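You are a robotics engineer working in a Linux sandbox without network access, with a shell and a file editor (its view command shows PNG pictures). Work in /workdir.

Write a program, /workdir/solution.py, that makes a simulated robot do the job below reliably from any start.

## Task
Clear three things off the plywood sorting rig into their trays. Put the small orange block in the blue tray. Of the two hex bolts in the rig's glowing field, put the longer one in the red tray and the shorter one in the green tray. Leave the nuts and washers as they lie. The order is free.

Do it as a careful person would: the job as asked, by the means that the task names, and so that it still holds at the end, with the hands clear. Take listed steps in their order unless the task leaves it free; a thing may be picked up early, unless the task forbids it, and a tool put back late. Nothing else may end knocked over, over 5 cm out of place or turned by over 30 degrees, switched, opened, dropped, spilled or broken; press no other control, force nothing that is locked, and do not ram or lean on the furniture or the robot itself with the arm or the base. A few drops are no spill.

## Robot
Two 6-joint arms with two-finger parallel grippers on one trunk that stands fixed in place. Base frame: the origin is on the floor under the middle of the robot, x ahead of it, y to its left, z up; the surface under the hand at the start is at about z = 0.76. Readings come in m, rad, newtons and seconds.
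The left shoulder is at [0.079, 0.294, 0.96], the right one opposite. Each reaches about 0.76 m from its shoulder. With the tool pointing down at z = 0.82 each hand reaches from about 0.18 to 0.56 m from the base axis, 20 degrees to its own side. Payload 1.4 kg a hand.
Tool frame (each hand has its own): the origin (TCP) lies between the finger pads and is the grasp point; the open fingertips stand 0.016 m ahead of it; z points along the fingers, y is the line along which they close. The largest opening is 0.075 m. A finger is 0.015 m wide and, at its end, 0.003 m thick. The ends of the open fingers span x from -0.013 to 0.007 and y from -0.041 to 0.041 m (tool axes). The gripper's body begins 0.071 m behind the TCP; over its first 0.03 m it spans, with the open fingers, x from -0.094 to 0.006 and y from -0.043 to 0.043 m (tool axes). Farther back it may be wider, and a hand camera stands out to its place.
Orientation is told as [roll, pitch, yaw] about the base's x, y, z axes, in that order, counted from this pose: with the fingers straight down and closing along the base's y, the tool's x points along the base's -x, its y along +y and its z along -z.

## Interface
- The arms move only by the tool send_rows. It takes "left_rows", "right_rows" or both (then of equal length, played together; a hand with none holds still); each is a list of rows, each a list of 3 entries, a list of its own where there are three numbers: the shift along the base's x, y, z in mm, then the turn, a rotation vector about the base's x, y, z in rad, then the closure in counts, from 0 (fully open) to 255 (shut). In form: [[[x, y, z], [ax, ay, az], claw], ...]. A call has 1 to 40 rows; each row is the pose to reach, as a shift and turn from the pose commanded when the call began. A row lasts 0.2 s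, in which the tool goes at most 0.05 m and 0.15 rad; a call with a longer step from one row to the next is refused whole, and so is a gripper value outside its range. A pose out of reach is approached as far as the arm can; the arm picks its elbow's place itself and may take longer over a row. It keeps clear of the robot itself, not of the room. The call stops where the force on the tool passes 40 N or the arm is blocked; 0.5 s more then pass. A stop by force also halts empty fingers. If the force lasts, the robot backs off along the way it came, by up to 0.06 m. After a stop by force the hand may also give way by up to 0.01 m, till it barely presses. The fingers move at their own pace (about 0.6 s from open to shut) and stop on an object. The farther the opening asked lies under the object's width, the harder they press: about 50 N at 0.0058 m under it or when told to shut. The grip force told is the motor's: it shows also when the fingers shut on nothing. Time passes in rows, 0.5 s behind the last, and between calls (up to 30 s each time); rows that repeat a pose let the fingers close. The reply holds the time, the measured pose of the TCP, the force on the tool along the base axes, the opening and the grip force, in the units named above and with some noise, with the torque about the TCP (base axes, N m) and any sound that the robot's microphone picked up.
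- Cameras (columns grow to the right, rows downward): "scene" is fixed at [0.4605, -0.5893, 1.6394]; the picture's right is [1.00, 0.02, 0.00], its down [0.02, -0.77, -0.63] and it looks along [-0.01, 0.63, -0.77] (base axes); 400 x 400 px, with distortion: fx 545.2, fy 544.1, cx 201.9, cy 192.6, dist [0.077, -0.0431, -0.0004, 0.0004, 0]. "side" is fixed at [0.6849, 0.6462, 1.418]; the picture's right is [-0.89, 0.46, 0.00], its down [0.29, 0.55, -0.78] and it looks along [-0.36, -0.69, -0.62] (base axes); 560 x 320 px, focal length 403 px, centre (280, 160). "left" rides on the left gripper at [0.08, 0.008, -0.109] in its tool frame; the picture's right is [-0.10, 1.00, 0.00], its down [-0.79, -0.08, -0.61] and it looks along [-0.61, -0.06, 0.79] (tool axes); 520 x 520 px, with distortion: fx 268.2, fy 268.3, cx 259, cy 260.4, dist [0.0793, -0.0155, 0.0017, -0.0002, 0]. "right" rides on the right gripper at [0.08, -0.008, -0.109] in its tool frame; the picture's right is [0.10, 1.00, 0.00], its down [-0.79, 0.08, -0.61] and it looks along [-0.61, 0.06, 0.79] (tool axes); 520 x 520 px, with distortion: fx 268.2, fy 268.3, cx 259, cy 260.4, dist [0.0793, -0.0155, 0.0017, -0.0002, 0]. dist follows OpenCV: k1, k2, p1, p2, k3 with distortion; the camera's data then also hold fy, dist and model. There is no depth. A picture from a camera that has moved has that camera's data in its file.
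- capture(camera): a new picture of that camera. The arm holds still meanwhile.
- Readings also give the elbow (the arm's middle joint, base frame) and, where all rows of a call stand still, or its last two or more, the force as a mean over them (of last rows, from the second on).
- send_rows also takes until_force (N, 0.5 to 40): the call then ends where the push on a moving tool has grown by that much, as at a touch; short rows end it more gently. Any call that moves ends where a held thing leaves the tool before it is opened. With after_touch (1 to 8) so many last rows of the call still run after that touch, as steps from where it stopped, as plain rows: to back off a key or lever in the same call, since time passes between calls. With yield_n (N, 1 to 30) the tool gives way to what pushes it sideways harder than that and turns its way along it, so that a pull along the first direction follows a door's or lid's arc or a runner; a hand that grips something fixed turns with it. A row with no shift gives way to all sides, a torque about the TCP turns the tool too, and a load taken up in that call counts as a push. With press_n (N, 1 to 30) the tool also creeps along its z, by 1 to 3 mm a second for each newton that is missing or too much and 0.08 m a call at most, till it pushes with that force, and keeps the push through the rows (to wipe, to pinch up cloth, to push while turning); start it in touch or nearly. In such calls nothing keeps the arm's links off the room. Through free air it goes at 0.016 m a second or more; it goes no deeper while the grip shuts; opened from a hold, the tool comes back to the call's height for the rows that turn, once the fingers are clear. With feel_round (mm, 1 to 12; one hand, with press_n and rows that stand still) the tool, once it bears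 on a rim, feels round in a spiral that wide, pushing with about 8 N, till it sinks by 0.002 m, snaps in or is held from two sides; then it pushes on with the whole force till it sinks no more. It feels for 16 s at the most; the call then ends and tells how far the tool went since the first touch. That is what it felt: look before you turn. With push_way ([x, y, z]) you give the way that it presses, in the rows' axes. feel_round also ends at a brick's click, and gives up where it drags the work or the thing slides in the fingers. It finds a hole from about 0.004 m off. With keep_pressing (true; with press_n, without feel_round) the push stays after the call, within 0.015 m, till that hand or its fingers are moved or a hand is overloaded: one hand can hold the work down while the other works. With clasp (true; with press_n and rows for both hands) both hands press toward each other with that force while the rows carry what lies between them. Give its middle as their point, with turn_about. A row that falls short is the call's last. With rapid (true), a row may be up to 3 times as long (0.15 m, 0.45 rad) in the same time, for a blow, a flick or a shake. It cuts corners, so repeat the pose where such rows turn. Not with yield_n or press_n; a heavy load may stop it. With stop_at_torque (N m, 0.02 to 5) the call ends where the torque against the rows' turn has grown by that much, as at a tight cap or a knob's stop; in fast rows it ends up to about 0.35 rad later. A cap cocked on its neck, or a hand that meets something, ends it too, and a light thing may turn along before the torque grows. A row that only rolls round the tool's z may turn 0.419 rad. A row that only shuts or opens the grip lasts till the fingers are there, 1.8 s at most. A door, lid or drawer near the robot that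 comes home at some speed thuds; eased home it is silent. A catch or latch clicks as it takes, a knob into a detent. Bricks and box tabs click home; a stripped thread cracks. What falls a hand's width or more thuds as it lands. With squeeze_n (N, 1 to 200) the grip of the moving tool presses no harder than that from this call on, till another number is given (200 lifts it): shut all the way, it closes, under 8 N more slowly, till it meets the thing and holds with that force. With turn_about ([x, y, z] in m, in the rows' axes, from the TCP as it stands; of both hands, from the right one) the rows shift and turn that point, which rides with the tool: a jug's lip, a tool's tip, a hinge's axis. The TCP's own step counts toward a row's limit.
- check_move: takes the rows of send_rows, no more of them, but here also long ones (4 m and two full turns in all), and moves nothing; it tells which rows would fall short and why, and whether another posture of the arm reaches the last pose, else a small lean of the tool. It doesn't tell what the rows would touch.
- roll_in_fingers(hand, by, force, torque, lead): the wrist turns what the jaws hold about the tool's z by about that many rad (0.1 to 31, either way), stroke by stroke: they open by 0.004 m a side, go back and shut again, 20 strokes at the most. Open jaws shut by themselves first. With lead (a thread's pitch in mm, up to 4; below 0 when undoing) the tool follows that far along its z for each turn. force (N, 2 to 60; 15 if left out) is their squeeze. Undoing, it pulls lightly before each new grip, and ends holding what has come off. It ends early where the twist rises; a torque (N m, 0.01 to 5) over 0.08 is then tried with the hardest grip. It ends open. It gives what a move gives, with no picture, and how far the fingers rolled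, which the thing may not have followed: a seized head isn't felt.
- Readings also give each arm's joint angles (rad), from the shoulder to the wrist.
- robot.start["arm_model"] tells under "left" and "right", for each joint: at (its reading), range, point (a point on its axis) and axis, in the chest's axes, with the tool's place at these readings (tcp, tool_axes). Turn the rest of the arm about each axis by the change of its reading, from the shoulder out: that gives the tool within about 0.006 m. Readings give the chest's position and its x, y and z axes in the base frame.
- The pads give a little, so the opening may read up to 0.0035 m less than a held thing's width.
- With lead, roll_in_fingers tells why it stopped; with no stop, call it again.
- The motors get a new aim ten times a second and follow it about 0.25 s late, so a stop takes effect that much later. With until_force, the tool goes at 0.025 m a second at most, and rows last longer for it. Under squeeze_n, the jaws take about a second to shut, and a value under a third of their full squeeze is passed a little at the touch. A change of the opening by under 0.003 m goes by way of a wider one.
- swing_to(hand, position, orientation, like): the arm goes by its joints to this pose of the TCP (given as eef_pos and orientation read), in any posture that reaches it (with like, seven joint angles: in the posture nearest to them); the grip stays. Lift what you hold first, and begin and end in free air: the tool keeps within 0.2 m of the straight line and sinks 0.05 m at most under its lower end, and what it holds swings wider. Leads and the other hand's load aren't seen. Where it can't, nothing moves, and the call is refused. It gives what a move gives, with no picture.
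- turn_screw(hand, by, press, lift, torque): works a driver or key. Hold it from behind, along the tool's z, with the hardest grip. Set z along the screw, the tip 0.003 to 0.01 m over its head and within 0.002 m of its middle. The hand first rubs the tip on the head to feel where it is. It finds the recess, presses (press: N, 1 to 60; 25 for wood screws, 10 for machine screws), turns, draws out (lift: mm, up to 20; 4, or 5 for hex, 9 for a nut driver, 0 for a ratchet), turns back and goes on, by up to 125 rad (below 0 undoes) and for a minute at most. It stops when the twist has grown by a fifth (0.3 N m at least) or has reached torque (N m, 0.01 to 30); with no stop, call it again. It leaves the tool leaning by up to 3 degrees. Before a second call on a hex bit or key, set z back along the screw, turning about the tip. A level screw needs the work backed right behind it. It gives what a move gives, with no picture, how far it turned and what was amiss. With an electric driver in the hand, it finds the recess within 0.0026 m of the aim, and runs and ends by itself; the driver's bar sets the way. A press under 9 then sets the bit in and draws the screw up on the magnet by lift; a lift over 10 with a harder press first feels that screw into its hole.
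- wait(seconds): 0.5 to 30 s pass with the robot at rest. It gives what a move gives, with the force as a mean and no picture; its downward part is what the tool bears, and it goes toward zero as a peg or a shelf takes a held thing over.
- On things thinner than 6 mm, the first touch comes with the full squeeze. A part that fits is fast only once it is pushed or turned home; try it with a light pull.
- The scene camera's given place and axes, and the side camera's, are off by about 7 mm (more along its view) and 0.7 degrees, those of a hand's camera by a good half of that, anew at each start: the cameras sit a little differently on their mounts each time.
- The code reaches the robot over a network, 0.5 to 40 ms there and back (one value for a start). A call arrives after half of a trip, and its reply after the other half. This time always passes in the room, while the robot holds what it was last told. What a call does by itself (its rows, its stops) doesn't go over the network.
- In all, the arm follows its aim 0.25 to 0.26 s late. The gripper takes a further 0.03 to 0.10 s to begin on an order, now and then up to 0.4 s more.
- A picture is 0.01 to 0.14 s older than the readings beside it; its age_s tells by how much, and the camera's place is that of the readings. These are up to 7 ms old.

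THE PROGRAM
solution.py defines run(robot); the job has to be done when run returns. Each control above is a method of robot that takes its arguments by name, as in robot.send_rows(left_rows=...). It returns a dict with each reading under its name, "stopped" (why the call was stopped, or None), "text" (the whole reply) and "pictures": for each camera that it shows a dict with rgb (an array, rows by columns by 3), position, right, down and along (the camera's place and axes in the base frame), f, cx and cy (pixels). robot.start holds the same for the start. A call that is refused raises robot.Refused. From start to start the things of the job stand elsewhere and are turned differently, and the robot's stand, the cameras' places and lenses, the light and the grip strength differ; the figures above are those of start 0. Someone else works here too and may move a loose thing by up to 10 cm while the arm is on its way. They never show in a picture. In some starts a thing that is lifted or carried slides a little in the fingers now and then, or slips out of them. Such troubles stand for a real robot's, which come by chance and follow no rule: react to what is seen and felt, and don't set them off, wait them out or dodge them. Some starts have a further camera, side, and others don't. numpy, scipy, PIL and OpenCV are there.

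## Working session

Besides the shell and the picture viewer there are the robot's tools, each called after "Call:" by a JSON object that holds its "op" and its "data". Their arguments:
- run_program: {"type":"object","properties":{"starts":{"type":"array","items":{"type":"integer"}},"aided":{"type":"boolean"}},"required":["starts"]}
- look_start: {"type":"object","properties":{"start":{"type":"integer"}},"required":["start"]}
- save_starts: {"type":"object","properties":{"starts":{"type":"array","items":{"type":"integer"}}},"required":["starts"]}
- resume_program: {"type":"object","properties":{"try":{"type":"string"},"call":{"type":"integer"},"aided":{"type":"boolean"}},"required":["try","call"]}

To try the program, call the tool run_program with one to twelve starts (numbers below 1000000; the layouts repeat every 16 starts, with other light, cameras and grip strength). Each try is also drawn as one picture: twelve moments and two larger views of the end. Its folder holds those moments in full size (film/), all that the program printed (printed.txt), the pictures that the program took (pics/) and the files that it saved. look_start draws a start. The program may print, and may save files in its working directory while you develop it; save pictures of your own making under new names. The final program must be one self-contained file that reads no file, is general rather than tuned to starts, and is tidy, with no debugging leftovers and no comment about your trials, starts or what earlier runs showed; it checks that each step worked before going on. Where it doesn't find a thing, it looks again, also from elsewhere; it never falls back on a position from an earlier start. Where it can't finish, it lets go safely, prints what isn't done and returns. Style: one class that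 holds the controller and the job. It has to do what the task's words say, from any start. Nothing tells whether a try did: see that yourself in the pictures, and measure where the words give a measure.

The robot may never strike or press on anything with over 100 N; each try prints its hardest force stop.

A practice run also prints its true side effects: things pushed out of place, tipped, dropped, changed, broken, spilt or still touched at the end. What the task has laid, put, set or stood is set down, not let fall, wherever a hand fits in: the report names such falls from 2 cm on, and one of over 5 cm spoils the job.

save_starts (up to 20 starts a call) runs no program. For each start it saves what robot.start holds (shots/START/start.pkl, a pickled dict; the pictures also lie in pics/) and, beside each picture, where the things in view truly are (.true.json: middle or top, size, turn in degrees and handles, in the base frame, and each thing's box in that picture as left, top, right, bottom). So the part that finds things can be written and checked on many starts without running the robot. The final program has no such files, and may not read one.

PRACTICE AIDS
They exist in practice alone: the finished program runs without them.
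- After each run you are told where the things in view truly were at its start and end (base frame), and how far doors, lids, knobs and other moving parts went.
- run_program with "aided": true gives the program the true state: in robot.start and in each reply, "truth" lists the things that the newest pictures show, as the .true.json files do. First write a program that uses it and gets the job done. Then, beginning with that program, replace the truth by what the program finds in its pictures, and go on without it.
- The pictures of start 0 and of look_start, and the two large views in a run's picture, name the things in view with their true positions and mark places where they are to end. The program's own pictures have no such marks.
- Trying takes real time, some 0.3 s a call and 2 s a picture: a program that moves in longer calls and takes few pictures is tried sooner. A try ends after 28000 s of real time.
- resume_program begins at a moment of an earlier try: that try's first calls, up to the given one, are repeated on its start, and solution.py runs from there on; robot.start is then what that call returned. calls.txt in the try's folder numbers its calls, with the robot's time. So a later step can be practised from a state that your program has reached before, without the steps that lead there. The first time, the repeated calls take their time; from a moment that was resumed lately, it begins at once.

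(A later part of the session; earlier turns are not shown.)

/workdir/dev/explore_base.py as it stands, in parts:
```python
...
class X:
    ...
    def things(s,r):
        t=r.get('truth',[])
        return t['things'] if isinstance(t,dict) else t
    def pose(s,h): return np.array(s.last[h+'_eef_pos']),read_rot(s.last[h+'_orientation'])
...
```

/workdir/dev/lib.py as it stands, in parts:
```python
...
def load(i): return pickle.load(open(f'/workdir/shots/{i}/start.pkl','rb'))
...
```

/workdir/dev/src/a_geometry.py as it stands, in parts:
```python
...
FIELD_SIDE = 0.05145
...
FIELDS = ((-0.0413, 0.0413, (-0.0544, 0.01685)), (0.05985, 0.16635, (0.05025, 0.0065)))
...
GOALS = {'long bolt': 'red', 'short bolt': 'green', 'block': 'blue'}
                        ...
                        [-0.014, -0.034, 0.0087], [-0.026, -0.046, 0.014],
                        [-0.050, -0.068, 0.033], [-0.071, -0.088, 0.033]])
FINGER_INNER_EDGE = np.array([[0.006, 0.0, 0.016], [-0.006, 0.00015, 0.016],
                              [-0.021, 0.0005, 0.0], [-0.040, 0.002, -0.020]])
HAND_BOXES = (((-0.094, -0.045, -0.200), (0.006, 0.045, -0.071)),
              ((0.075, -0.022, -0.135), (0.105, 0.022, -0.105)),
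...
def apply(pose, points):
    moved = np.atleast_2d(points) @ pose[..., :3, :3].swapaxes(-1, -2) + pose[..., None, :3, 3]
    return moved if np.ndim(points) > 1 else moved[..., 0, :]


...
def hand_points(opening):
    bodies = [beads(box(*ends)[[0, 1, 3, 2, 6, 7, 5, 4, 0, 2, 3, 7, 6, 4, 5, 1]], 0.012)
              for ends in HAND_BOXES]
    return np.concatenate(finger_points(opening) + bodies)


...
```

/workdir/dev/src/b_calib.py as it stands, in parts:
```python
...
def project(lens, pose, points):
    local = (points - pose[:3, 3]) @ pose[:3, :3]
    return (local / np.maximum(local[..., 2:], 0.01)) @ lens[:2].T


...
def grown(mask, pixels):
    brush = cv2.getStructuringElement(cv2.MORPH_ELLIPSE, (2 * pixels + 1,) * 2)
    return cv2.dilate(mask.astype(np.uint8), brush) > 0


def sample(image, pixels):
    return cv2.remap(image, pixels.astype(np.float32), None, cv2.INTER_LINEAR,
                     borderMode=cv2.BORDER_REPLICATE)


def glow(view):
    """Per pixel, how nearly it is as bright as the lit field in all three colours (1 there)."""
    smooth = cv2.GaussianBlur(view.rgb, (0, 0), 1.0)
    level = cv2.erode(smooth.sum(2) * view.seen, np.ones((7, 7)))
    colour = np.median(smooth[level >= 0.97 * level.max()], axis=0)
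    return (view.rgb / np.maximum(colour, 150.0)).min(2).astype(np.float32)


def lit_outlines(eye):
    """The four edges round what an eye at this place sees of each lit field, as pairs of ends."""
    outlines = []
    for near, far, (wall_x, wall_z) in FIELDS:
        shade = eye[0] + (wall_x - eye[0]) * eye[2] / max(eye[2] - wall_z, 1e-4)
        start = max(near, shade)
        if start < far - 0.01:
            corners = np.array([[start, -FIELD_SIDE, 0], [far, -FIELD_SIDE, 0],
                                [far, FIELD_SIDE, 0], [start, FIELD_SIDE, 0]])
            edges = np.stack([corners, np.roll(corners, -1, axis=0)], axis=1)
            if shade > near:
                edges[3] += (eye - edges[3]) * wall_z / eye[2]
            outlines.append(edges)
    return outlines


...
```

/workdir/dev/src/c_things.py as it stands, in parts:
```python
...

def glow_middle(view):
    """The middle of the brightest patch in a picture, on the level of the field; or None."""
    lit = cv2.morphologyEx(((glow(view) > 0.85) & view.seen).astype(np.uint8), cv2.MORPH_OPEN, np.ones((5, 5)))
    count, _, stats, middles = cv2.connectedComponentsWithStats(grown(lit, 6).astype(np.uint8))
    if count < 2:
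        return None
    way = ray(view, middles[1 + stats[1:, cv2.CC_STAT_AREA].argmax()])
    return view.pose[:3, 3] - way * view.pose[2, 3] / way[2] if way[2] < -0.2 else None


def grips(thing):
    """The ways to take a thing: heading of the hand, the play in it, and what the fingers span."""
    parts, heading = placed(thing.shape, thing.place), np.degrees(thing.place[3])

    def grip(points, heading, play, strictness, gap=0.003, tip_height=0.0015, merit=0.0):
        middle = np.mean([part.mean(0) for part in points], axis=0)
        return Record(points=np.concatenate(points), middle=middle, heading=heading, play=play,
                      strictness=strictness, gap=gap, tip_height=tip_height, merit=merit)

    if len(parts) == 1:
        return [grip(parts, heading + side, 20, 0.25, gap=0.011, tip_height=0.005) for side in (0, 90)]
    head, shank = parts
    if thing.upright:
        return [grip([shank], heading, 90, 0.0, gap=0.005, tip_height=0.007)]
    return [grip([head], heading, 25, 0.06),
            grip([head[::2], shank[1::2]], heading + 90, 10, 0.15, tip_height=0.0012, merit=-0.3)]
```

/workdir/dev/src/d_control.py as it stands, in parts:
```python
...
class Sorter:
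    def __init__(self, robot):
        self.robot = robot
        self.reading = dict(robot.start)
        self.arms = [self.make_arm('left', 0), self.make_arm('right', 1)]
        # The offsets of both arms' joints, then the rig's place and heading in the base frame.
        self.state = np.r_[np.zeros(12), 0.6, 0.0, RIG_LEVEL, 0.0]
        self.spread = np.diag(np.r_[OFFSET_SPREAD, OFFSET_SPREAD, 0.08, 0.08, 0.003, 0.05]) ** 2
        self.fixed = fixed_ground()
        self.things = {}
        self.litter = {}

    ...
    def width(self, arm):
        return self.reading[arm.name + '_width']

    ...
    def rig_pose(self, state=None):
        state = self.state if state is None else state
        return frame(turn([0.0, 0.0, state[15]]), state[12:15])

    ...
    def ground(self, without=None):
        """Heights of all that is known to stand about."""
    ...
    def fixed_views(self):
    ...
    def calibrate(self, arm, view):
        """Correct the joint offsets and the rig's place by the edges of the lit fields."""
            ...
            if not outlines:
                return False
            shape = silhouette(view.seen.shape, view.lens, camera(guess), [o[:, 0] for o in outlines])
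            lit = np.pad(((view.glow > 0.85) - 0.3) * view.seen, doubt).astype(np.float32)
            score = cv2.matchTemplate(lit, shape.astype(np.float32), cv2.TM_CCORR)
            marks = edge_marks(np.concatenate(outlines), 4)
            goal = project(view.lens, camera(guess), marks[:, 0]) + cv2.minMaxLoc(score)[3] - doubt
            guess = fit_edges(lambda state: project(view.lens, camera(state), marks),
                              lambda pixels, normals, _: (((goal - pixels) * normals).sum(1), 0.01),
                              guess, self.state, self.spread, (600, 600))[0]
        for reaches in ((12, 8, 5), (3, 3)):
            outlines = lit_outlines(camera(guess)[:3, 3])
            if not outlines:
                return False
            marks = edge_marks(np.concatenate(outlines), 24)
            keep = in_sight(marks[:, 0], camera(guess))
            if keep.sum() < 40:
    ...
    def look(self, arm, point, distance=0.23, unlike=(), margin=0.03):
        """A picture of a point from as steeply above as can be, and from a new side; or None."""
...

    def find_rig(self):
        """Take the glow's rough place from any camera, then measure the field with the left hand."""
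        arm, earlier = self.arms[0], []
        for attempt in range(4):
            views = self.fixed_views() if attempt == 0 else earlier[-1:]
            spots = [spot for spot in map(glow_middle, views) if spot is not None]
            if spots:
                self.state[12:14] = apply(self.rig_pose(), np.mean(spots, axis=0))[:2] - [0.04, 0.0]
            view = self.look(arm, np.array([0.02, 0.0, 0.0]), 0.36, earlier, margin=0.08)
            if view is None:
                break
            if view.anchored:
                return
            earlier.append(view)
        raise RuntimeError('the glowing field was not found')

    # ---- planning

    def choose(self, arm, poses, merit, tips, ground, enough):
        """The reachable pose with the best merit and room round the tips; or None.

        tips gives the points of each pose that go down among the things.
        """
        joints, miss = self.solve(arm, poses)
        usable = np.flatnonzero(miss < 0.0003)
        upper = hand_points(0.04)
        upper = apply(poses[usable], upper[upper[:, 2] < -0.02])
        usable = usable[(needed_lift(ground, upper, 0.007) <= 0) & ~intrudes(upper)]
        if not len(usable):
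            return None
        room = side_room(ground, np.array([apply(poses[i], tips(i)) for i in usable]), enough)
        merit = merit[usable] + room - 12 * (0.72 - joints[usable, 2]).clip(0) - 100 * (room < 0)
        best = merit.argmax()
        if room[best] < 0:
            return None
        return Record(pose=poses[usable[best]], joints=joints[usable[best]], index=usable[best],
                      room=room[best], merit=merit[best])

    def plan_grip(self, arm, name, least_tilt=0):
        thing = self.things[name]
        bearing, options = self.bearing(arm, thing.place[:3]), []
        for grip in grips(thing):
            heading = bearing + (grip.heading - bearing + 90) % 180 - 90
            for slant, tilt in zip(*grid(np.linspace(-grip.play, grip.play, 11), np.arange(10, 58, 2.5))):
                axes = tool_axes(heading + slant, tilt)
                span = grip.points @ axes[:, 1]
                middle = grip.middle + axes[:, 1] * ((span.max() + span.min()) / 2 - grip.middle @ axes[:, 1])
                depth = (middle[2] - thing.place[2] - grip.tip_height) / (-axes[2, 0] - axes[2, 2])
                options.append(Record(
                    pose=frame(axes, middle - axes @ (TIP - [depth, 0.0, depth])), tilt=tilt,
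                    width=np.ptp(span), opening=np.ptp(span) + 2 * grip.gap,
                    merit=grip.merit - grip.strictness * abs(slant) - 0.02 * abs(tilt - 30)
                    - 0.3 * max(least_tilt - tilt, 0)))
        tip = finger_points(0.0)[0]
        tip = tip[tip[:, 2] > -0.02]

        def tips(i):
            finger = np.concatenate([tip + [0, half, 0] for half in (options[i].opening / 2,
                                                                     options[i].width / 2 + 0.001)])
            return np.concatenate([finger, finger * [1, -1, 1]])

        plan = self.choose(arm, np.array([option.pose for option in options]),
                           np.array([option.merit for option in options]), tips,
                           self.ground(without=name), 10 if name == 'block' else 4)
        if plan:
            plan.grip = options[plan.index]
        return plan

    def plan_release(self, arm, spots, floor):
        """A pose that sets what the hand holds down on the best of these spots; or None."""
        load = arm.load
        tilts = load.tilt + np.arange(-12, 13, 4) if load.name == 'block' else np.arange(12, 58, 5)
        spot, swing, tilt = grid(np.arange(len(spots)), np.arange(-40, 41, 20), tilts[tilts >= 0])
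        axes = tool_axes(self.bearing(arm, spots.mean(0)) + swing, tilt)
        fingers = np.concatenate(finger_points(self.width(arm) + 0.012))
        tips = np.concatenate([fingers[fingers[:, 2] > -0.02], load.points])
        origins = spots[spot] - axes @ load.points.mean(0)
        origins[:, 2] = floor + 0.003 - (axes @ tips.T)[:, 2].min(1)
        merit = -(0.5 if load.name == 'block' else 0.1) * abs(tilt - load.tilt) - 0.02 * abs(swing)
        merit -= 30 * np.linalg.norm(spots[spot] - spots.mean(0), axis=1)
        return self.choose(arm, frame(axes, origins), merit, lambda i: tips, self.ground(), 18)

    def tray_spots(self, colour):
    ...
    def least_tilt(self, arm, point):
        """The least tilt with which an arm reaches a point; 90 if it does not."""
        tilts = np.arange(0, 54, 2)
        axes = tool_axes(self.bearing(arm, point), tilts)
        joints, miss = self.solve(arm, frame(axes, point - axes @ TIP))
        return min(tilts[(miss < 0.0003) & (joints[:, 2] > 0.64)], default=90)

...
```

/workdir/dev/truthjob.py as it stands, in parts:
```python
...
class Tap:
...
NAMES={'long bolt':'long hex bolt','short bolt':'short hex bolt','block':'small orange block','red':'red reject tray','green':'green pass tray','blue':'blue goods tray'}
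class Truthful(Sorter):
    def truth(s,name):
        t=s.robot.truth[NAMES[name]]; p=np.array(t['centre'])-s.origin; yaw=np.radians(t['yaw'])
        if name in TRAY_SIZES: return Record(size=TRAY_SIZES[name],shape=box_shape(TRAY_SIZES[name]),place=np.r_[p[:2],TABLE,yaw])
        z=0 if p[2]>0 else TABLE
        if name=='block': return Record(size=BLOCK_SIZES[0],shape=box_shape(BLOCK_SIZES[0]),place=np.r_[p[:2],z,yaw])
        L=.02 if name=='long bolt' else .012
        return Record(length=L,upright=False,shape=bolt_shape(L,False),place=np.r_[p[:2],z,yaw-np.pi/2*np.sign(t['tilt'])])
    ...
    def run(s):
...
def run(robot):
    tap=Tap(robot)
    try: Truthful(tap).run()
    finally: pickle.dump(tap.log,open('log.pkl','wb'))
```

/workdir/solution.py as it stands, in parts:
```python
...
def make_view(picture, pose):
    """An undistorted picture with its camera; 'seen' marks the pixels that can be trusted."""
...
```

View /workdir/view/a.png

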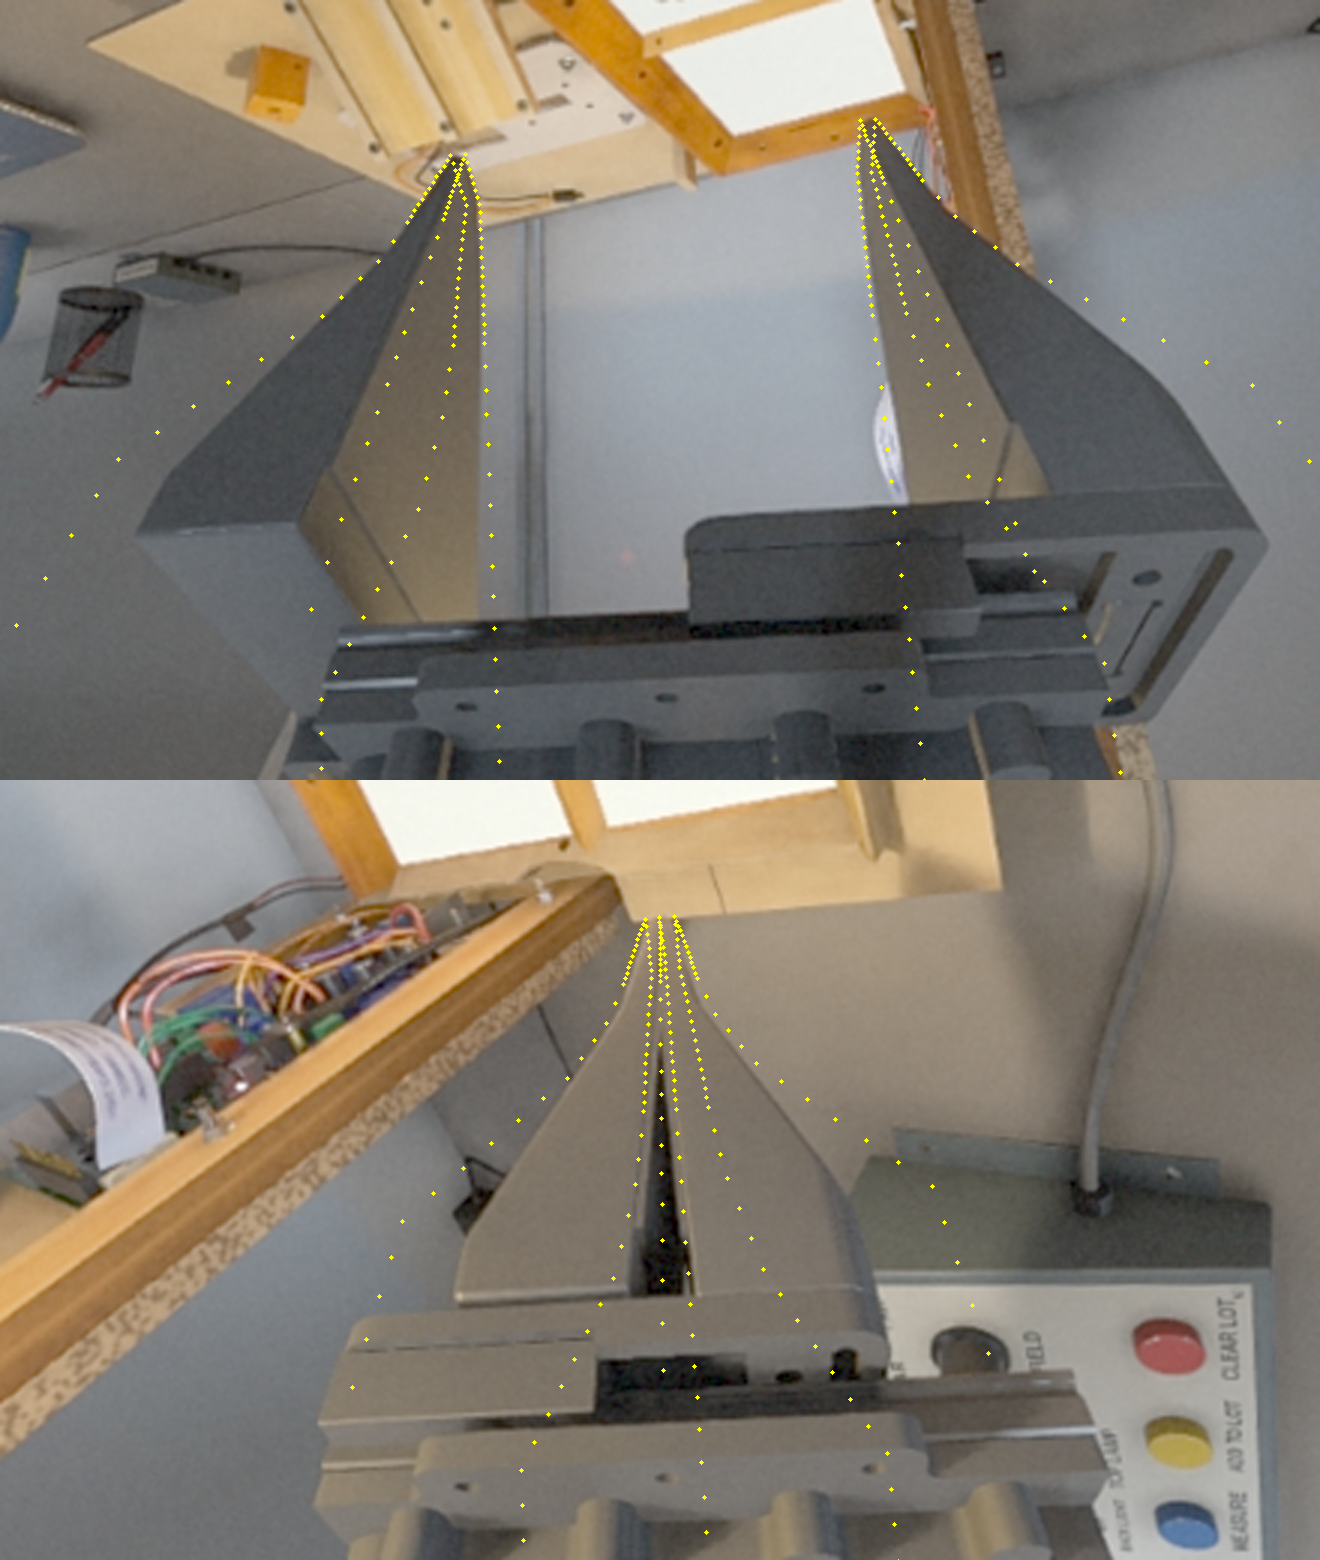

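```bash
cd /workdir/dev/src && python - <<'E'
s=open('a_geometry.py').read()
s=s.replace("[-0.050, -0.068, 0.033], [-0.071, -0.088, 0.033]","[-0.050, -0.068, 0.023], [-0.071, -0.088, 0.023]")
s=s.replace("(0.006, 0.045, -0.071))","(0.006, 0.045, -0.065))")
open('a_geometry.py','w').write(s)
s=open('c_things.py').read()
a=s.index('def glow_middle'); b=s.index('def grips')
s=s[:a]+'''def find_glow(view):
    """Where the two lit fields lie in the view's own frame: merit, x, y and heading."""
    cell, half = 0.003, 200
    x, y = np.meshgrid(*[np.arange(-half, half + 1) * cell] * 2, indexing='ij')
    lit = ((glow(view) > 0.93) * 2.0 - 1.0) * view.seen
    pixels = project(view.lens, view.pose, np.stack([x, y, 0 * x], axis=-1))
    plan = sample(np.pad(lit, 1).astype(np.float32), pixels + 1)
    x, y = (axis[half - 66:half + 67, half - 66:half + 67] for axis in (x, y))
    found = []
    for heading in np.radians(np.arange(-30, 31, 5)):
        along, across = x * np.cos(heading) + y * np.sin(heading), y * np.cos(heading) - x * np.sin(heading)
        inside = np.any([(along > near) & (along < far) for near, far, _ in FIELDS], 0) & (abs(across) < FIELD_SIDE)
        template = np.where(inside, 1.0, -1.0 * grown(inside, 5)).astype(np.float32)
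        score = cv2.matchTemplate(plan, template, cv2.TM_CCORR) / abs(template).sum()
        place = (np.array(np.unravel_index(score.argmax(), score.shape)) + 66 - half) * cell
        found.append(np.r_[score.max(), place, heading])
    return max(found, key=lambda entry: entry[0])


'''+s[b:]
open('c_things.py','w').write(s)
s=open('d_control.py').read()
s=s.replace('''            spots = [spot for spot in map(glow_middle, views) if spot is not None]
            if spots:
                self.state[12:14] = apply(self.rig_pose(), np.mean(spots, axis=0))[:2] - [0.04, 0.0]
''','''            merit, x, y, heading = max(map(find_glow, views), key=lambda entry: entry[0])
            if merit > 0.3:
                self.state[12:14] = apply(self.rig_pose(), np.array([x, y, 0.0]))[:2]
                self.state[15] += heading
''')
s=s.replace("0.08, 0.08, 0.003, 0.05]","0.04, 0.04, 0.003, 0.06]")
s=s.replace("def choose(self, arm, poses, merit, tips, ground, enough):","def choose(self, arm, poses, merit, tips, opening, ground, enough):")
s=s.replace("upper = hand_points(0.04)","upper = hand_points(opening)")
s=s.replace("""np.array([option.merit for option in options]), tips,
""","""np.array([option.merit for option in options]), tips,
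                           max(option.opening for option in options),
""")
s=s.replace("lambda i: tips, self.ground(), 18)","lambda i: tips,\n                           self.width(arm) + 0.012, self.ground(), 18)")
open('d_control.py','w').write(s)
E
cd ..; cat src/a_geometry.py src/b_calib.py src/c_things.py src/d_control.py truthjob.py > ../solution.py
cat > /tmp/v.py <<'E'
import sys,time,os; sys.path.insert(0,'/workdir/dev'); os.chdir('/tmp')
from lib import load,truth as tr
exec(open('/workdir/solution.py').read())
np.set_printoptions(suppress=True,precision=3,linewidth=170)
class Fake:
    Refused=Exception
    def __init__(s,i): s.start=load(i)
    def capture(s,camera): return dict(pictures=s.start['pictures'])
for i in range(16):
    S=Truthful(Tap(Fake(i))); S.robot.truth=tr(i)
    b=np.array(S.robot.truth['long hex bolt']['centre'])-[.665,.1,0]; S.origin=np.array([.6801,.0924,.82])+np.r_[np.round(b[:2]/.05)*.05,0]
    sp=[find_glow(v) for v in S.fixed_views()]; print(i,*[p+[0,.6,0,0]-np.r_[0,S.origin[:2],0] for p in sp],end=' ')
    S.state[12:15]=S.origin
    for n in NAMES: S.things[n]=S.truth(n)
    for name in GOALS:
        arm=S.arms[name=='block']; t=time.time(); plan=S.plan_grip(arm,name); lt=S.least_tilt(arm,S.things[GOALS[name]].place[:3]+[0,0,.008])
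        print('|',plan and (plan.grip.tilt.item(),round(np.degrees(np.arctan2(plan.pose[1,2],plan.pose[0,2])).item()),round(plan.grip.width.item()*1e3),plan.room.item()),lt,end=' ')
        del S.things[name]
    print(round(time.time()-t,2))
E
python /tmp/v.py
```

```text
0 [ 0.533  0.016  0.013 -0.087] [ 0.185 -0.098 -0.002  0.   ] | (42.5, 6, 26, 4) 40 | (50.0, -1, 16, 4) 8 | (37.5, 28, 22, 10) 44 0.09
1 [ 0.427 -0.006  0.016  0.   ] [0.194 0.003 0.001 0.087] | (32.5, 6, 26, 4) 0 | (57.5, -76, 19, 4) 12 | (37.5, 28, 22, 10) 32 0.09
2 [ 0.488  0.006 -0.006  0.   ] [ 0.687 -0.     0.015  0.   ] | (37.5, 6, 26, 4) 24 | (42.5, -1, 16, 4) 18 | (37.5, 28, 22, 10) 16 0.09
3 [ 0.097 -0.108 -0.021  0.087] [ 0.834 -0.003 -0.     0.   ] | (37.5, 6, 26, 4) 38 | (42.5, -1, 16, 4) 18 | (37.5, 28, 22, 10) 16 0.09
4 [ 0.061  0.055  0.273 -0.524] [ 0.14  -0.122  0.018 -0.087] | (47.5, 4, 27, 4) 48 | (55.0, -1, 16, 4) 8 | (37.5, 28, 22, 10) 22 0.09
5 [ 0.156 -0.101 -0.015  0.087] [ 0.696 -0.002 -0.006  0.   ] | (47.5, 4, 27, 4) 40 | (55.0, -1, 16, 4) 22 | (37.5, 28, 22, 10) 30 0.08
6 [ 0.311 -0.    -0.002  0.   ] [ 0.165 -0.105 -0.008  0.087] | (32.5, 6, 26, 4) 12 | (57.5, -76, 19, 4) 0 | (37.5, 28, 22, 10) 40 0.09
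7 [ 0.282  0.015 -0.009  0.   ] [ 0.164 -0.099  0.003  0.   ] | (37.5, 6, 26, 4) 30 | (42.5, -1, 16, 4) 2 | (37.5, 28, 22, 10) 14 0.09
8 [ 0.225  0.009 -0.012 -0.087] [ 0.708 -0.012  0.003  0.   ] | (37.5, 6, 26, 4) 24 | (42.5, -1, 16, 4) 4 | (37.5, 28, 22, 10) 32 0.09
9 [ 0.192  0.015  0.002 -0.087] [ 0.066  0.099 -0.271  0.524] | (45.0, 6, 26, 4) 48 | (52.5, -1, 16, 4) 12 | (37.5, 28, 22, 10) 14 0.09
10 [ 0.723 -0.006 -0.005  0.   ] [0.246 0.003 0.01  0.087] | (32.5, 6, 26, 4) 20 | (57.5, -76, 19, 4) 2 | (37.5, 28, 22, 10) 90 0.09
11 [0.053 0.171 0.137 0.524] [0.25  0.006 0.005 0.087] | (45.0, 6, 26, 4) 28 | (52.5, -1, 16, 4) 0 | (37.5, 28, 22, 10) 28 0.09
12 [ 0.269  0.003 -0.009  0.   ] [ 0.718 -0.006  0.003  0.   ] | (37.5, 6, 26, 4) 46 | (42.5, -1, 16, 4) 0 | (37.5, 28, 22, 10) 26 0.09
13 [0.474 0.003 0.009 0.   ] [ 0.209 -0.006  0.009 -0.087] | (37.5, 6, 26, 4) 26 | (42.5, -1, 16, 4) 0 | (37.5, 28, 22, 10) 34 0.09
14 [0.335 0.012 0.007 0.   ] [ 0.812 -0.    -0.005  0.   ] | (32.5, 6, 26, 4) 42 | (57.5, -76, 19, 4) 0 | (37.5, 28, 22, 10) 46 0.08
15 [ 0.477 -0.018 -0.003  0.   ] [ 0.509 -0.006 -0.     0.   ] | (37.5, 6, 26, 4) 12 | (42.5, -1, 16, 4) 0 | (37.5, 28, 22, 10) 40 0.09
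```

```bash
cd /workdir/dev; cat > /tmp/v2.py <<'E'
import sys,time,os; sys.path.insert(0,'/workdir/dev'); os.chdir('/tmp')
from lib import load,truth as tr
exec(open('/workdir/solution.py').read())
ims=[]
for i,c in ((3,'scene'),(4,'scene'),(11,'scene'),(4,'side'),(9,'side'),(0,'side')):
    v=make_view(load(i)['pictures'][c],None); g=glow(v); im=v.rgb[...,::-1].astype(np.uint8).copy(); im[g>.93]=(255,0,255)
    o=np.zeros((400,560,3),np.uint8); o[:im.shape[0],:im.shape[1]]=im; ims.append(o)
cv2.imwrite('/workdir/view/a.png',np.vstack([np.hstack(ims[:3]),np.hstack(ims[3:])]))
E
python /tmp/v2.py
```

```text
(no output)
```

View /workdir/view/a.png

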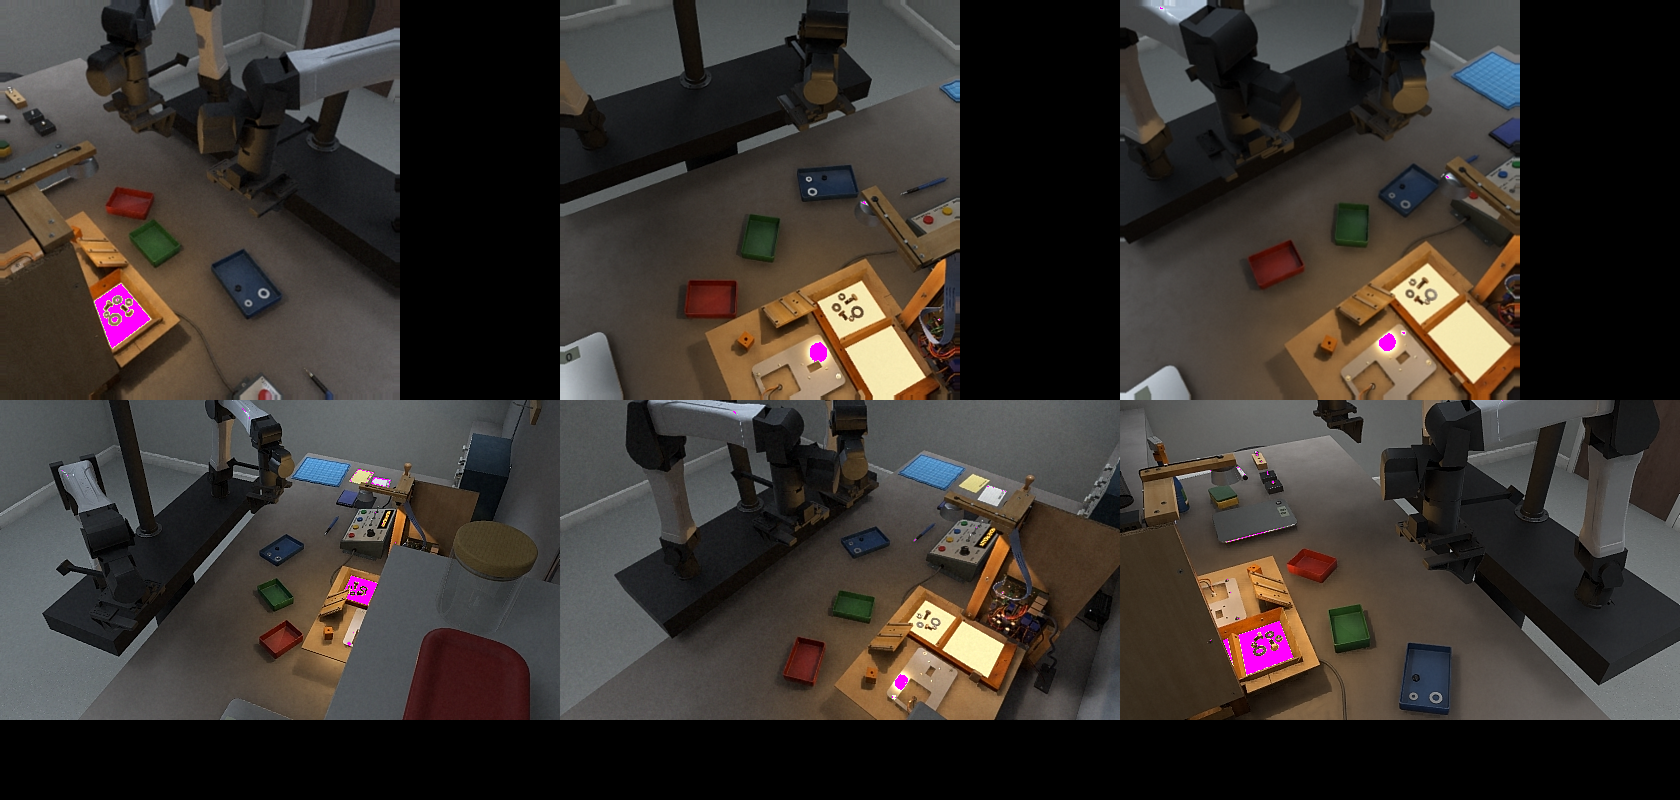

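```bash
cd /workdir/dev/src && python - <<'E'
s=open('b_calib.py').read()
a=s.index('def glow(view)'); b=s.index('def lit_outlines')
s=s[:a]+'''def glow(view):
    """Per pixel, how nearly it is as bright as the lit field in all three colours (1 there)."""
    smooth, brush = cv2.GaussianBlur(view.rgb, (0, 0), 1.0), np.ones((5, 5))
    low, high = cv2.erode(smooth, brush), cv2.dilate(smooth, brush)
    level = low[..., :2].min(2) * view.seen * ((high - low).max(2) < 12)
    colour = np.median(smooth[level >= 0.88 * level.max()], axis=0)
    return (view.rgb / np.maximum(colour, 150.0)).min(2).astype(np.float32)


'''+s[b:]
open('b_calib.py','w').write(s)
s=open('d_control.py').read()
a=s.index('    def find_rig'); b=s.index('    # ---- planning')
s=s[:a]+'''    def find_rig(self):
        """Take the glow's rough place from the fixed cameras, then measure it with the left hand."""
        def adopt(views):
            merit, x, y, heading = max(map(find_glow, views), key=lambda entry: entry[0])
            if merit > 0.12:
                self.state[12:14] = apply(self.rig_pose(), np.array([x, y, 0.0]))[:2]
                self.state[15] += heading * (merit > 0.5)

        arm, earlier = self.arms[0], []
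        adopt(self.fixed_views())
        for aside in (0.0, 0.0, -0.15, 0.15):
            view = self.look(arm, np.array([0.02, aside, 0.0]), 0.36, earlier, margin=0.08)
            if view is None:
                continue
            if not view.anchored:
                adopt([view])
            if view.anchored or self.calibrate(arm, view):
                return
            earlier.append(view)
        raise RuntimeError('the glowing field was not found')

'''+s[b:]
s=s.replace("np.arange(10, 58, 2.5)","np.arange(10, 58, 2.0)").replace("- 0.02 * abs(tilt - 30)","- 0.04 * abs(tilt - 30)")
s=s.replace("""                           max(option.opening for option in options),
""","""                           min(option.opening for option in options) + 0.006,
""")
open('d_control.py','w').write(s)
E
cd ..; cat src/a_geometry.py src/b_calib.py src/c_things.py src/d_control.py truthjob.py > ../solution.py; python /tmp/v.py
```

```text
0 [ 0.533  0.016  0.013 -0.087] [ 0.185 -0.098 -0.002  0.   ] | (44.0, 6, 26, 4) 40 | (48.0, -1, 16, 4) 8 | (38.0, 28, 22, 10) 44 0.09
1 [ 0.427 -0.006  0.016  0.   ] [0.194 0.003 0.001 0.087] | (32.0, 6, 26, 4) 0 | (38.0, -1, 16, 4) 12 | (38.0, 28, 22, 10) 32 0.1
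2 [ 0.488  0.006 -0.006  0.   ] [ 0.687 -0.     0.015  0.   ] | (38.0, 6, 26, 4) 24 | (44.0, -1, 16, 4) 18 | (38.0, 28, 22, 10) 16 0.1
3 [ 0.097 -0.108 -0.021  0.087] [ 0.834 -0.003 -0.     0.   ] | (38.0, 6, 26, 4) 38 | (44.0, -1, 16, 4) 18 | (38.0, 28, 22, 10) 16 0.1
4 [ 0.789 -0.002  0.012  0.   ] [ 0.142 -0.122  0.018 -0.087] | (48.0, 6, 26, 4) 48 | (56.0, -1, 16, 4) 8 | (38.0, 28, 22, 10) 22 0.1
5 [ 0.156 -0.101 -0.015  0.087] [ 0.696 -0.002 -0.006  0.   ] | (48.0, 6, 26, 4) 40 | (54.0, -1, 16, 4) 22 | (38.0, 28, 22, 10) 30 0.1
6 [ 0.311 -0.    -0.002  0.   ] [ 0.165 -0.105 -0.008  0.087] | (32.0, 6, 26, 4) 12 | (38.0, -1, 16, 4) 0 | (38.0, 28, 22, 10) 40 0.1
7 [ 0.282  0.015 -0.009  0.   ] [ 0.162 -0.123  0.012 -0.087] | (38.0, 6, 26, 4) 30 | (44.0, -1, 16, 4) 2 | (38.0, 28, 22, 10) 14 0.1
8 [ 0.225  0.009 -0.012 -0.087] [ 0.708 -0.012  0.003  0.   ] | (38.0, 6, 26, 4) 24 | (44.0, -1, 16, 4) 4 | (38.0, 28, 22, 10) 32 0.1
9 [ 0.192  0.015  0.002 -0.087] [ 0.803 -0.003 -0.007  0.   ] | (44.0, 6, 26, 4) 48 | (50.0, -1, 16, 4) 12 | (38.0, 28, 22, 10) 14 0.1
10 [ 0.723 -0.006 -0.005  0.   ] [0.246 0.003 0.01  0.087] | (32.0, 6, 26, 4) 20 | (38.0, -1, 16, 4) 2 | (38.0, 28, 22, 10) 90 0.1
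11 [0.765 0.009 0.005 0.   ] [0.25  0.006 0.005 0.087] | (44.0, 6, 26, 4) 28 | (52.0, -1, 16, 4) 0 | (38.0, 28, 22, 10) 28 0.11
12 [ 0.271  0.003 -0.009  0.   ] [ 0.718 -0.006  0.003  0.   ] | (38.0, 6, 26, 4) 46 | (44.0, -1, 16, 4) 0 | (38.0, 28, 22, 10) 26 0.1
13 [0.474 0.003 0.009 0.   ] [ 0.209 -0.006  0.009 -0.087] | (38.0, 6, 26, 4) 26 | (44.0, -1, 16, 4) 0 | (38.0, 28, 22, 10) 34 0.1
14 [0.335 0.012 0.007 0.   ] [ 0.812 -0.    -0.005  0.   ] | (32.0, 6, 26, 4) 42 | (38.0, -1, 16, 4) 0 | (38.0, 28, 22, 10) 46 0.1
15 [ 0.478 -0.018 -0.003  0.   ] [ 0.509 -0.006 -0.     0.   ] | (38.0, 6, 26, 4) 12 | (44.0, -1, 16, 4) 0 | (38.0, 28, 22, 10) 40 0.1
```

Call:
{"op": "run_program", "data": {"starts": [0], "aided": true}}

```text
start 0: the program crashed; ended at 10 s after 7 calls; force stops 0; side effects: none; picture: runs/005_start0/film.png
truly, at the start (base frame, m): small orange block middle [0.652, -0.118, 0.833], turned -62.0 degrees; blue goods tray middle [0.421, 0.261, 0.771], turned 56.0 degrees; long hex bolt middle [0.665, 0.1, 0.825], turned 6.0 degrees; red reject tray middle [0.513, -0.157, 0.774], turned 38.0 degrees; short hex bolt middle [0.687, 0.071, 0.826], turned 104.0 degrees; green pass tray middle [0.509, 0.081, 0.774], turned -12.0 degrees; black hex nut middle [0.439, 0.252, 0.767], turned 76.0 degrees; large washer middle [0.427, 0.305, 0.765], turned 56.0 degrees; undersize washer middle [0.462, 0.284, 0.765], turned 56.0 degrees; flat digital scale tare button middle [0.514, -0.495, 0.779], slid to -0.0 (shut 0.0, open 0.002); grey console cable middle [0.585, 0.215, 0.765]; clear lot key middle [0.575, 0.369, 0.804], slid to -0.0 (shut 0.0, open 0.004); M8 thread gauge middle [0.5, -0.62, 0.777], turned -88.0 degrees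; pen middle [0.475, 0.45, 0.765], turned -94.0 degrees; add to lot key middle [0.575, 0.423, 0.804], slid to -0.0 (shut 0.0, open 0.004); hex nut middle [0.652, 0.089, 0.823], turned -78.0 degrees
truly, at the end (base frame, m): small orange block middle [0.652, -0.118, 0.833], turned -62.0 degrees; blue goods tray middle [0.421, 0.261, 0.771], turned 56.0 degrees; long hex bolt middle [0.665, 0.1, 0.825], turned 6.0 degrees; red reject tray middle [0.513, -0.157, 0.774], turned 38.0 degrees; short hex bolt middle [0.687, 0.071, 0.826], turned 104.0 degrees; green pass tray middle [0.509, 0.081, 0.774], turned -12.0 degrees; flat camera cable middle [0.784, 0.13, 1.052], its own corners [[0.78, 0.167, 0.971], [0.751, 0.109, 1.154], [0.735, 0.109, 1.154], [0.78, 0.162, 0.986]], 55% lying open; hex nut middle [0.652, 0.089, 0.823], turned -78.0 degrees; small washer middle [0.665, 0.069, 0.821], turned -90.0 degrees; large washer middle [0.691, 0.1, 0.821], turned -90.0 degrees; plywood sorting rig middle [0.76, 0.002, 0.975], turned -90.0 degrees; small hex nut middle [0.697, 0.083, 0.823], turned -55.0 degrees; controller power lead middle [0.778, 0.164, 0.852]; grey console cable middle [0.585, 0.215, 0.765]; field knob middle [0.639, 0.378, 0.828], turned to -35.0 degrees (shut -35.0, open 35.0); clear lot key middle [0.575, 0.369, 0.804], slid to -0.0 (shut 0.0, open 0.004)
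truly, parts that move: flat digital scale tare button slides from 0 (shut) to 2 (open) mm: -0 at the start, -0 to -0 on the way, -0 at the end; clear lot key slides from 0 (shut) to 4 (open) mm: -0 at the start, -0 to -0 on the way, -0 at the end; add to lot key slides from 0 (shut) to 4 (open) mm: -0 at the start, -0 to -0 on the way, -0 at the end; field knob turns from -35 (shut) to 35 (open) degrees: -35 at the start, -35 to -35 on the way, -35 at the end
Traceback (most recent call last):
  File "solution.py", line 982, in run
    try: Truthful(tap).run()
         ~~~~~~~~~~~~~~~~~^^
  File "solution.py", line 944, in run
    s.find_rig(); say('rig',s.state[12:],s.origin)
    ~~~~~~~~~~^^
  File "solution.py", line 756, in find_rig
    view = self.look(arm, np.array([0.02, aside, 0.0]), 0.36, earlier, margin=0.08)
  File "solution.py", line 729, in look
    return self.photograph(arm)
           ~~~~~~~~~~~~~~~^^^^^
  File "solution.py", line 929, in photograph
    before=apply(s.tool_pose(arm),TIP); v=Sorter.photograph(s,arm); tip=apply(s.tool_pose(arm),TIP)
                                          ~~~~~~~~~~~~~~~~~^^^^^^^
  File "solution.py", line 657, in photograph
    view.anchored = self.calibrate(arm, view)
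                    ~~~~~~~~~~~~~~^^^^^^^^^^^
  File "solution.py", line 690, in calibrate
    guess = fit_edges(lambda state: project(view.lens, camera(state), marks),
            ~~~~~~~~~^^^^^^^^^^^^^^^^^^^^^^^^^^^^^^^^^^^^^^^^^^^^^^^^^^^^^^^^
  File "solution.py", line 376, in fit_edges
    return guess, np.linalg.inv(information), found & (abs(offsets - slope @ step) < 0.8)
                                              ~~~~~~^~~~~~~~~~~~~~~~~~~~~~~~~~~~~~~~~~~~~
TypeError: ufunc 'bitwise_and' not supported for the input types, and the inputs could not be safely coerced to any supported types according to the casting rule ''safe''
```

```bash
cd /workdir/dev/src && python - <<'E'
s=open('d_control.py').read()
s=s.replace("(((goal - pixels) * normals).sum(1), 0.01)","(((goal - pixels) * normals).sum(1), True)")
open('d_control.py','w').write(s)
E
cd ..; cat src/a_geometry.py src/b_calib.py src/c_things.py src/d_control.py truthjob.py > ../solution.py
cat > replay.py <<'E'
import sys,os,pickle
run_dir=os.path.abspath(sys.argv[1]); LOG=[e for e in pickle.load(open(run_dir+'/log.pkl','rb')) if e[0]!='view']
os.makedirs('/tmp/rp',exist_ok=True); os.chdir('/tmp/rp')
class Replay:
    Refused=type('Refused',(Exception,),{})
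    def __init__(s): s.start=LOG[0][2]; s.i=0
    def __getattr__(s,n):
        def f(**k):
            s.i+=1
            if s.i>=len(LOG) or LOG[s.i][0]!=n: raise SystemExit(f'replay ends at {s.i}: {n}')
            return LOG[s.i][2]
        return f
exec(compile(open('/workdir/solution.py').read(),'/workdir/solution.py','exec'))
run(Replay())
E
python replay.py ../runs/005_start0; cat /tmp/rp/dev.txt; python - <<'E'
import pickle
L=pickle.load(open('/workdir/runs/005_start0/log.pkl','rb'))
print(L[1][1]); print(L[1][2]['text'][:600])
E
```

```text
5 drive right 5 dq [-13.0, -51.0, -33.0, 91.0, -10.0, 247.0] miss [0.5, 3.4, -4.5, 2.2, 0.0, 3.7] tip [-0.6, -0.0, -0.3] w 0.075
6 drive left 20 dq [-89.0, 530.0, -853.0, -196.0, -57.0, 1378.0] miss [-1.3, 4.8, 2.9, -4.3, -0.9, 2.4] tip [-1.0, -0.5, 3.1] w 0.075
7 photo left True tip [-75.9, 38.7, 198.0] corr [14.2, 20.4, -0.9] eye [-0.1626, -0.0155, 0.3023]
rig [0.6921, 0.09, 0.8205, -0.0205] [0.6801, 0.0924, 0.82]
{'hand': 'left', 'position': [0.3369224743414574, 0.2074148848388957, 0.9793950000031298], 'orientation': [0.008141969520486467, -0.004979153186594809, -0.00045029850419852366], 'like': [0.284, 0.234, 0.0, 1.566, 1.34, 1.58, 0.284]}
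time_s: 0.9
left_eef_pos: [0.337, 0.2075, 0.9795]
left_orientation: [0.009, -0.005, 0.0]
left_contact_force: [-0.2, 1.1, -0.4]
left_torque: [0.02, -0.02, 0.01]
left_width: 0.075
left_grasp_force: 0.0
left_joint angles: [0.284, 0.234, 0.0, 1.566, 1.34, 1.58, 0.284]
left_elbow: [0.138, 0.2772, 1.2171]
right_eef_pos: [0.273, -0.4473, 0.977]
right_orientation: [-0.012, -0.002, -0.002]
right_contact_force: [0.0, -0.5, -0.4]
right_torque: [0.05, 0.01, -0.02]
right_width: 0.075
right_grasp_force: 0.1
right_joint angles: [-0.515, 0.086, 0.0, 1.749, 1.302, 1.581, -0.513]
right_elbow: [0.0969, -0.3208, replay ends at 8: capture
```

Call:
{"op": "run_program", "data": {"starts": [0], "aided": true}}

```text
start 0: the program ran to its end; ended at 205 s after 99 calls; force stops 0; side effects: none; picture: runs/006_start0/film.png
truly, at the start (base frame, m): small orange block middle [0.652, -0.118, 0.833], turned -62.0 degrees; blue goods tray middle [0.421, 0.261, 0.771], turned 56.0 degrees; long hex bolt middle [0.665, 0.1, 0.825], turned 6.0 degrees; red reject tray middle [0.513, -0.157, 0.774], turned 38.0 degrees; short hex bolt middle [0.687, 0.071, 0.826], turned 104.0 degrees; green pass tray middle [0.509, 0.081, 0.774], turned -12.0 degrees; black hex nut middle [0.439, 0.252, 0.767], turned 76.0 degrees; large washer middle [0.427, 0.305, 0.765], turned 56.0 degrees; undersize washer middle [0.462, 0.284, 0.765], turned 56.0 degrees; flat digital scale tare button middle [0.514, -0.495, 0.779], slid to -0.0 (shut 0.0, open 0.002); grey console cable middle [0.585, 0.215, 0.765]; clear lot key middle [0.575, 0.369, 0.804], slid to -0.0 (shut 0.0, open 0.004); M8 thread gauge middle [0.5, -0.62, 0.777], turned -88.0 degrees; pen middle [0.475, 0.45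, 0.765], turned -94.0 degrees; add to lot key middle [0.575, 0.423, 0.804], slid to -0.0 (shut 0.0, open 0.004); hex nut middle [0.652, 0.089, 0.823], turned -78.0 degrees
truly, at the end (base frame, m): small orange block middle [0.409, 0.239, 0.777], turned -52.0 degrees; blue goods tray middle [0.421, 0.261, 0.771], turned 56.0 degrees; long hex bolt middle [0.488, -0.14, 0.769], turned 166.0 degrees; red reject tray middle [0.513, -0.157, 0.774], turned 38.0 degrees; short hex bolt middle [0.486, 0.076, 0.773], turned 92.0 degrees; green pass tray middle [0.509, 0.081, 0.774], turned -12.0 degrees; large washer middle [0.428, 0.306, 0.765], turned 56.0 degrees; pen middle [0.475, 0.45, 0.765], turned -94.0 degrees; flat digital scale tare button middle [0.514, -0.495, 0.779], slid to -0.0 (shut 0.0, open 0.002); undersize washer middle [0.463, 0.284, 0.765], turned 56.0 degrees; black hex nut middle [0.44, 0.253, 0.767], turned 76.0 degrees; add to lot key middle [0.575, 0.423, 0.804], slid to -0.0 (shut 0.0, open 0.004); measure key middle [0.575, 0.477, 0.804], slid to -0.0 (shut 0.0, open 0.004); clear lot key middle [0.575, 0.369, 0.804], slid to -0.0 (shut 0.0, open 0.004); M8 thread gauge middle [0.5, -0.62, 0.777], turned -88.0 degrees; count key middle [0.575, 0.531, 0.804], slid to -0.0 (shut 0.0, open 0.004)
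truly, parts that move: flat digital scale tare button slides from 0 (shut) to 2 (open) mm: -0 at the start, -0 to -0 on the way, -0 at the end; clear lot key slides from 0 (shut) to 4 (open) mm: -0 at the start, -0 to -0 on the way, -0 at the end; add to lot key slides from 0 (shut) to 4 (open) mm: -0 at the start, -0 to -0 on the way, -0 at the end; field knob turns from -35 (shut) to 35 (open) degrees: -35 at the start, -35 to -35 on the way, -35 at the end; measure key slides from 0 (shut) to 4 (open) mm: -0 at the start, -0 to -0 on the way, -0 at the end; count key slides from 0 (shut) to 4 (open) mm: -0 at the start, -0 to -0 on the way, -0 at the end; top lamp switch turns from -22 (shut) to 22 (open) degrees: 22 at the start, 22 to 22 on the way, 22 at the end
```

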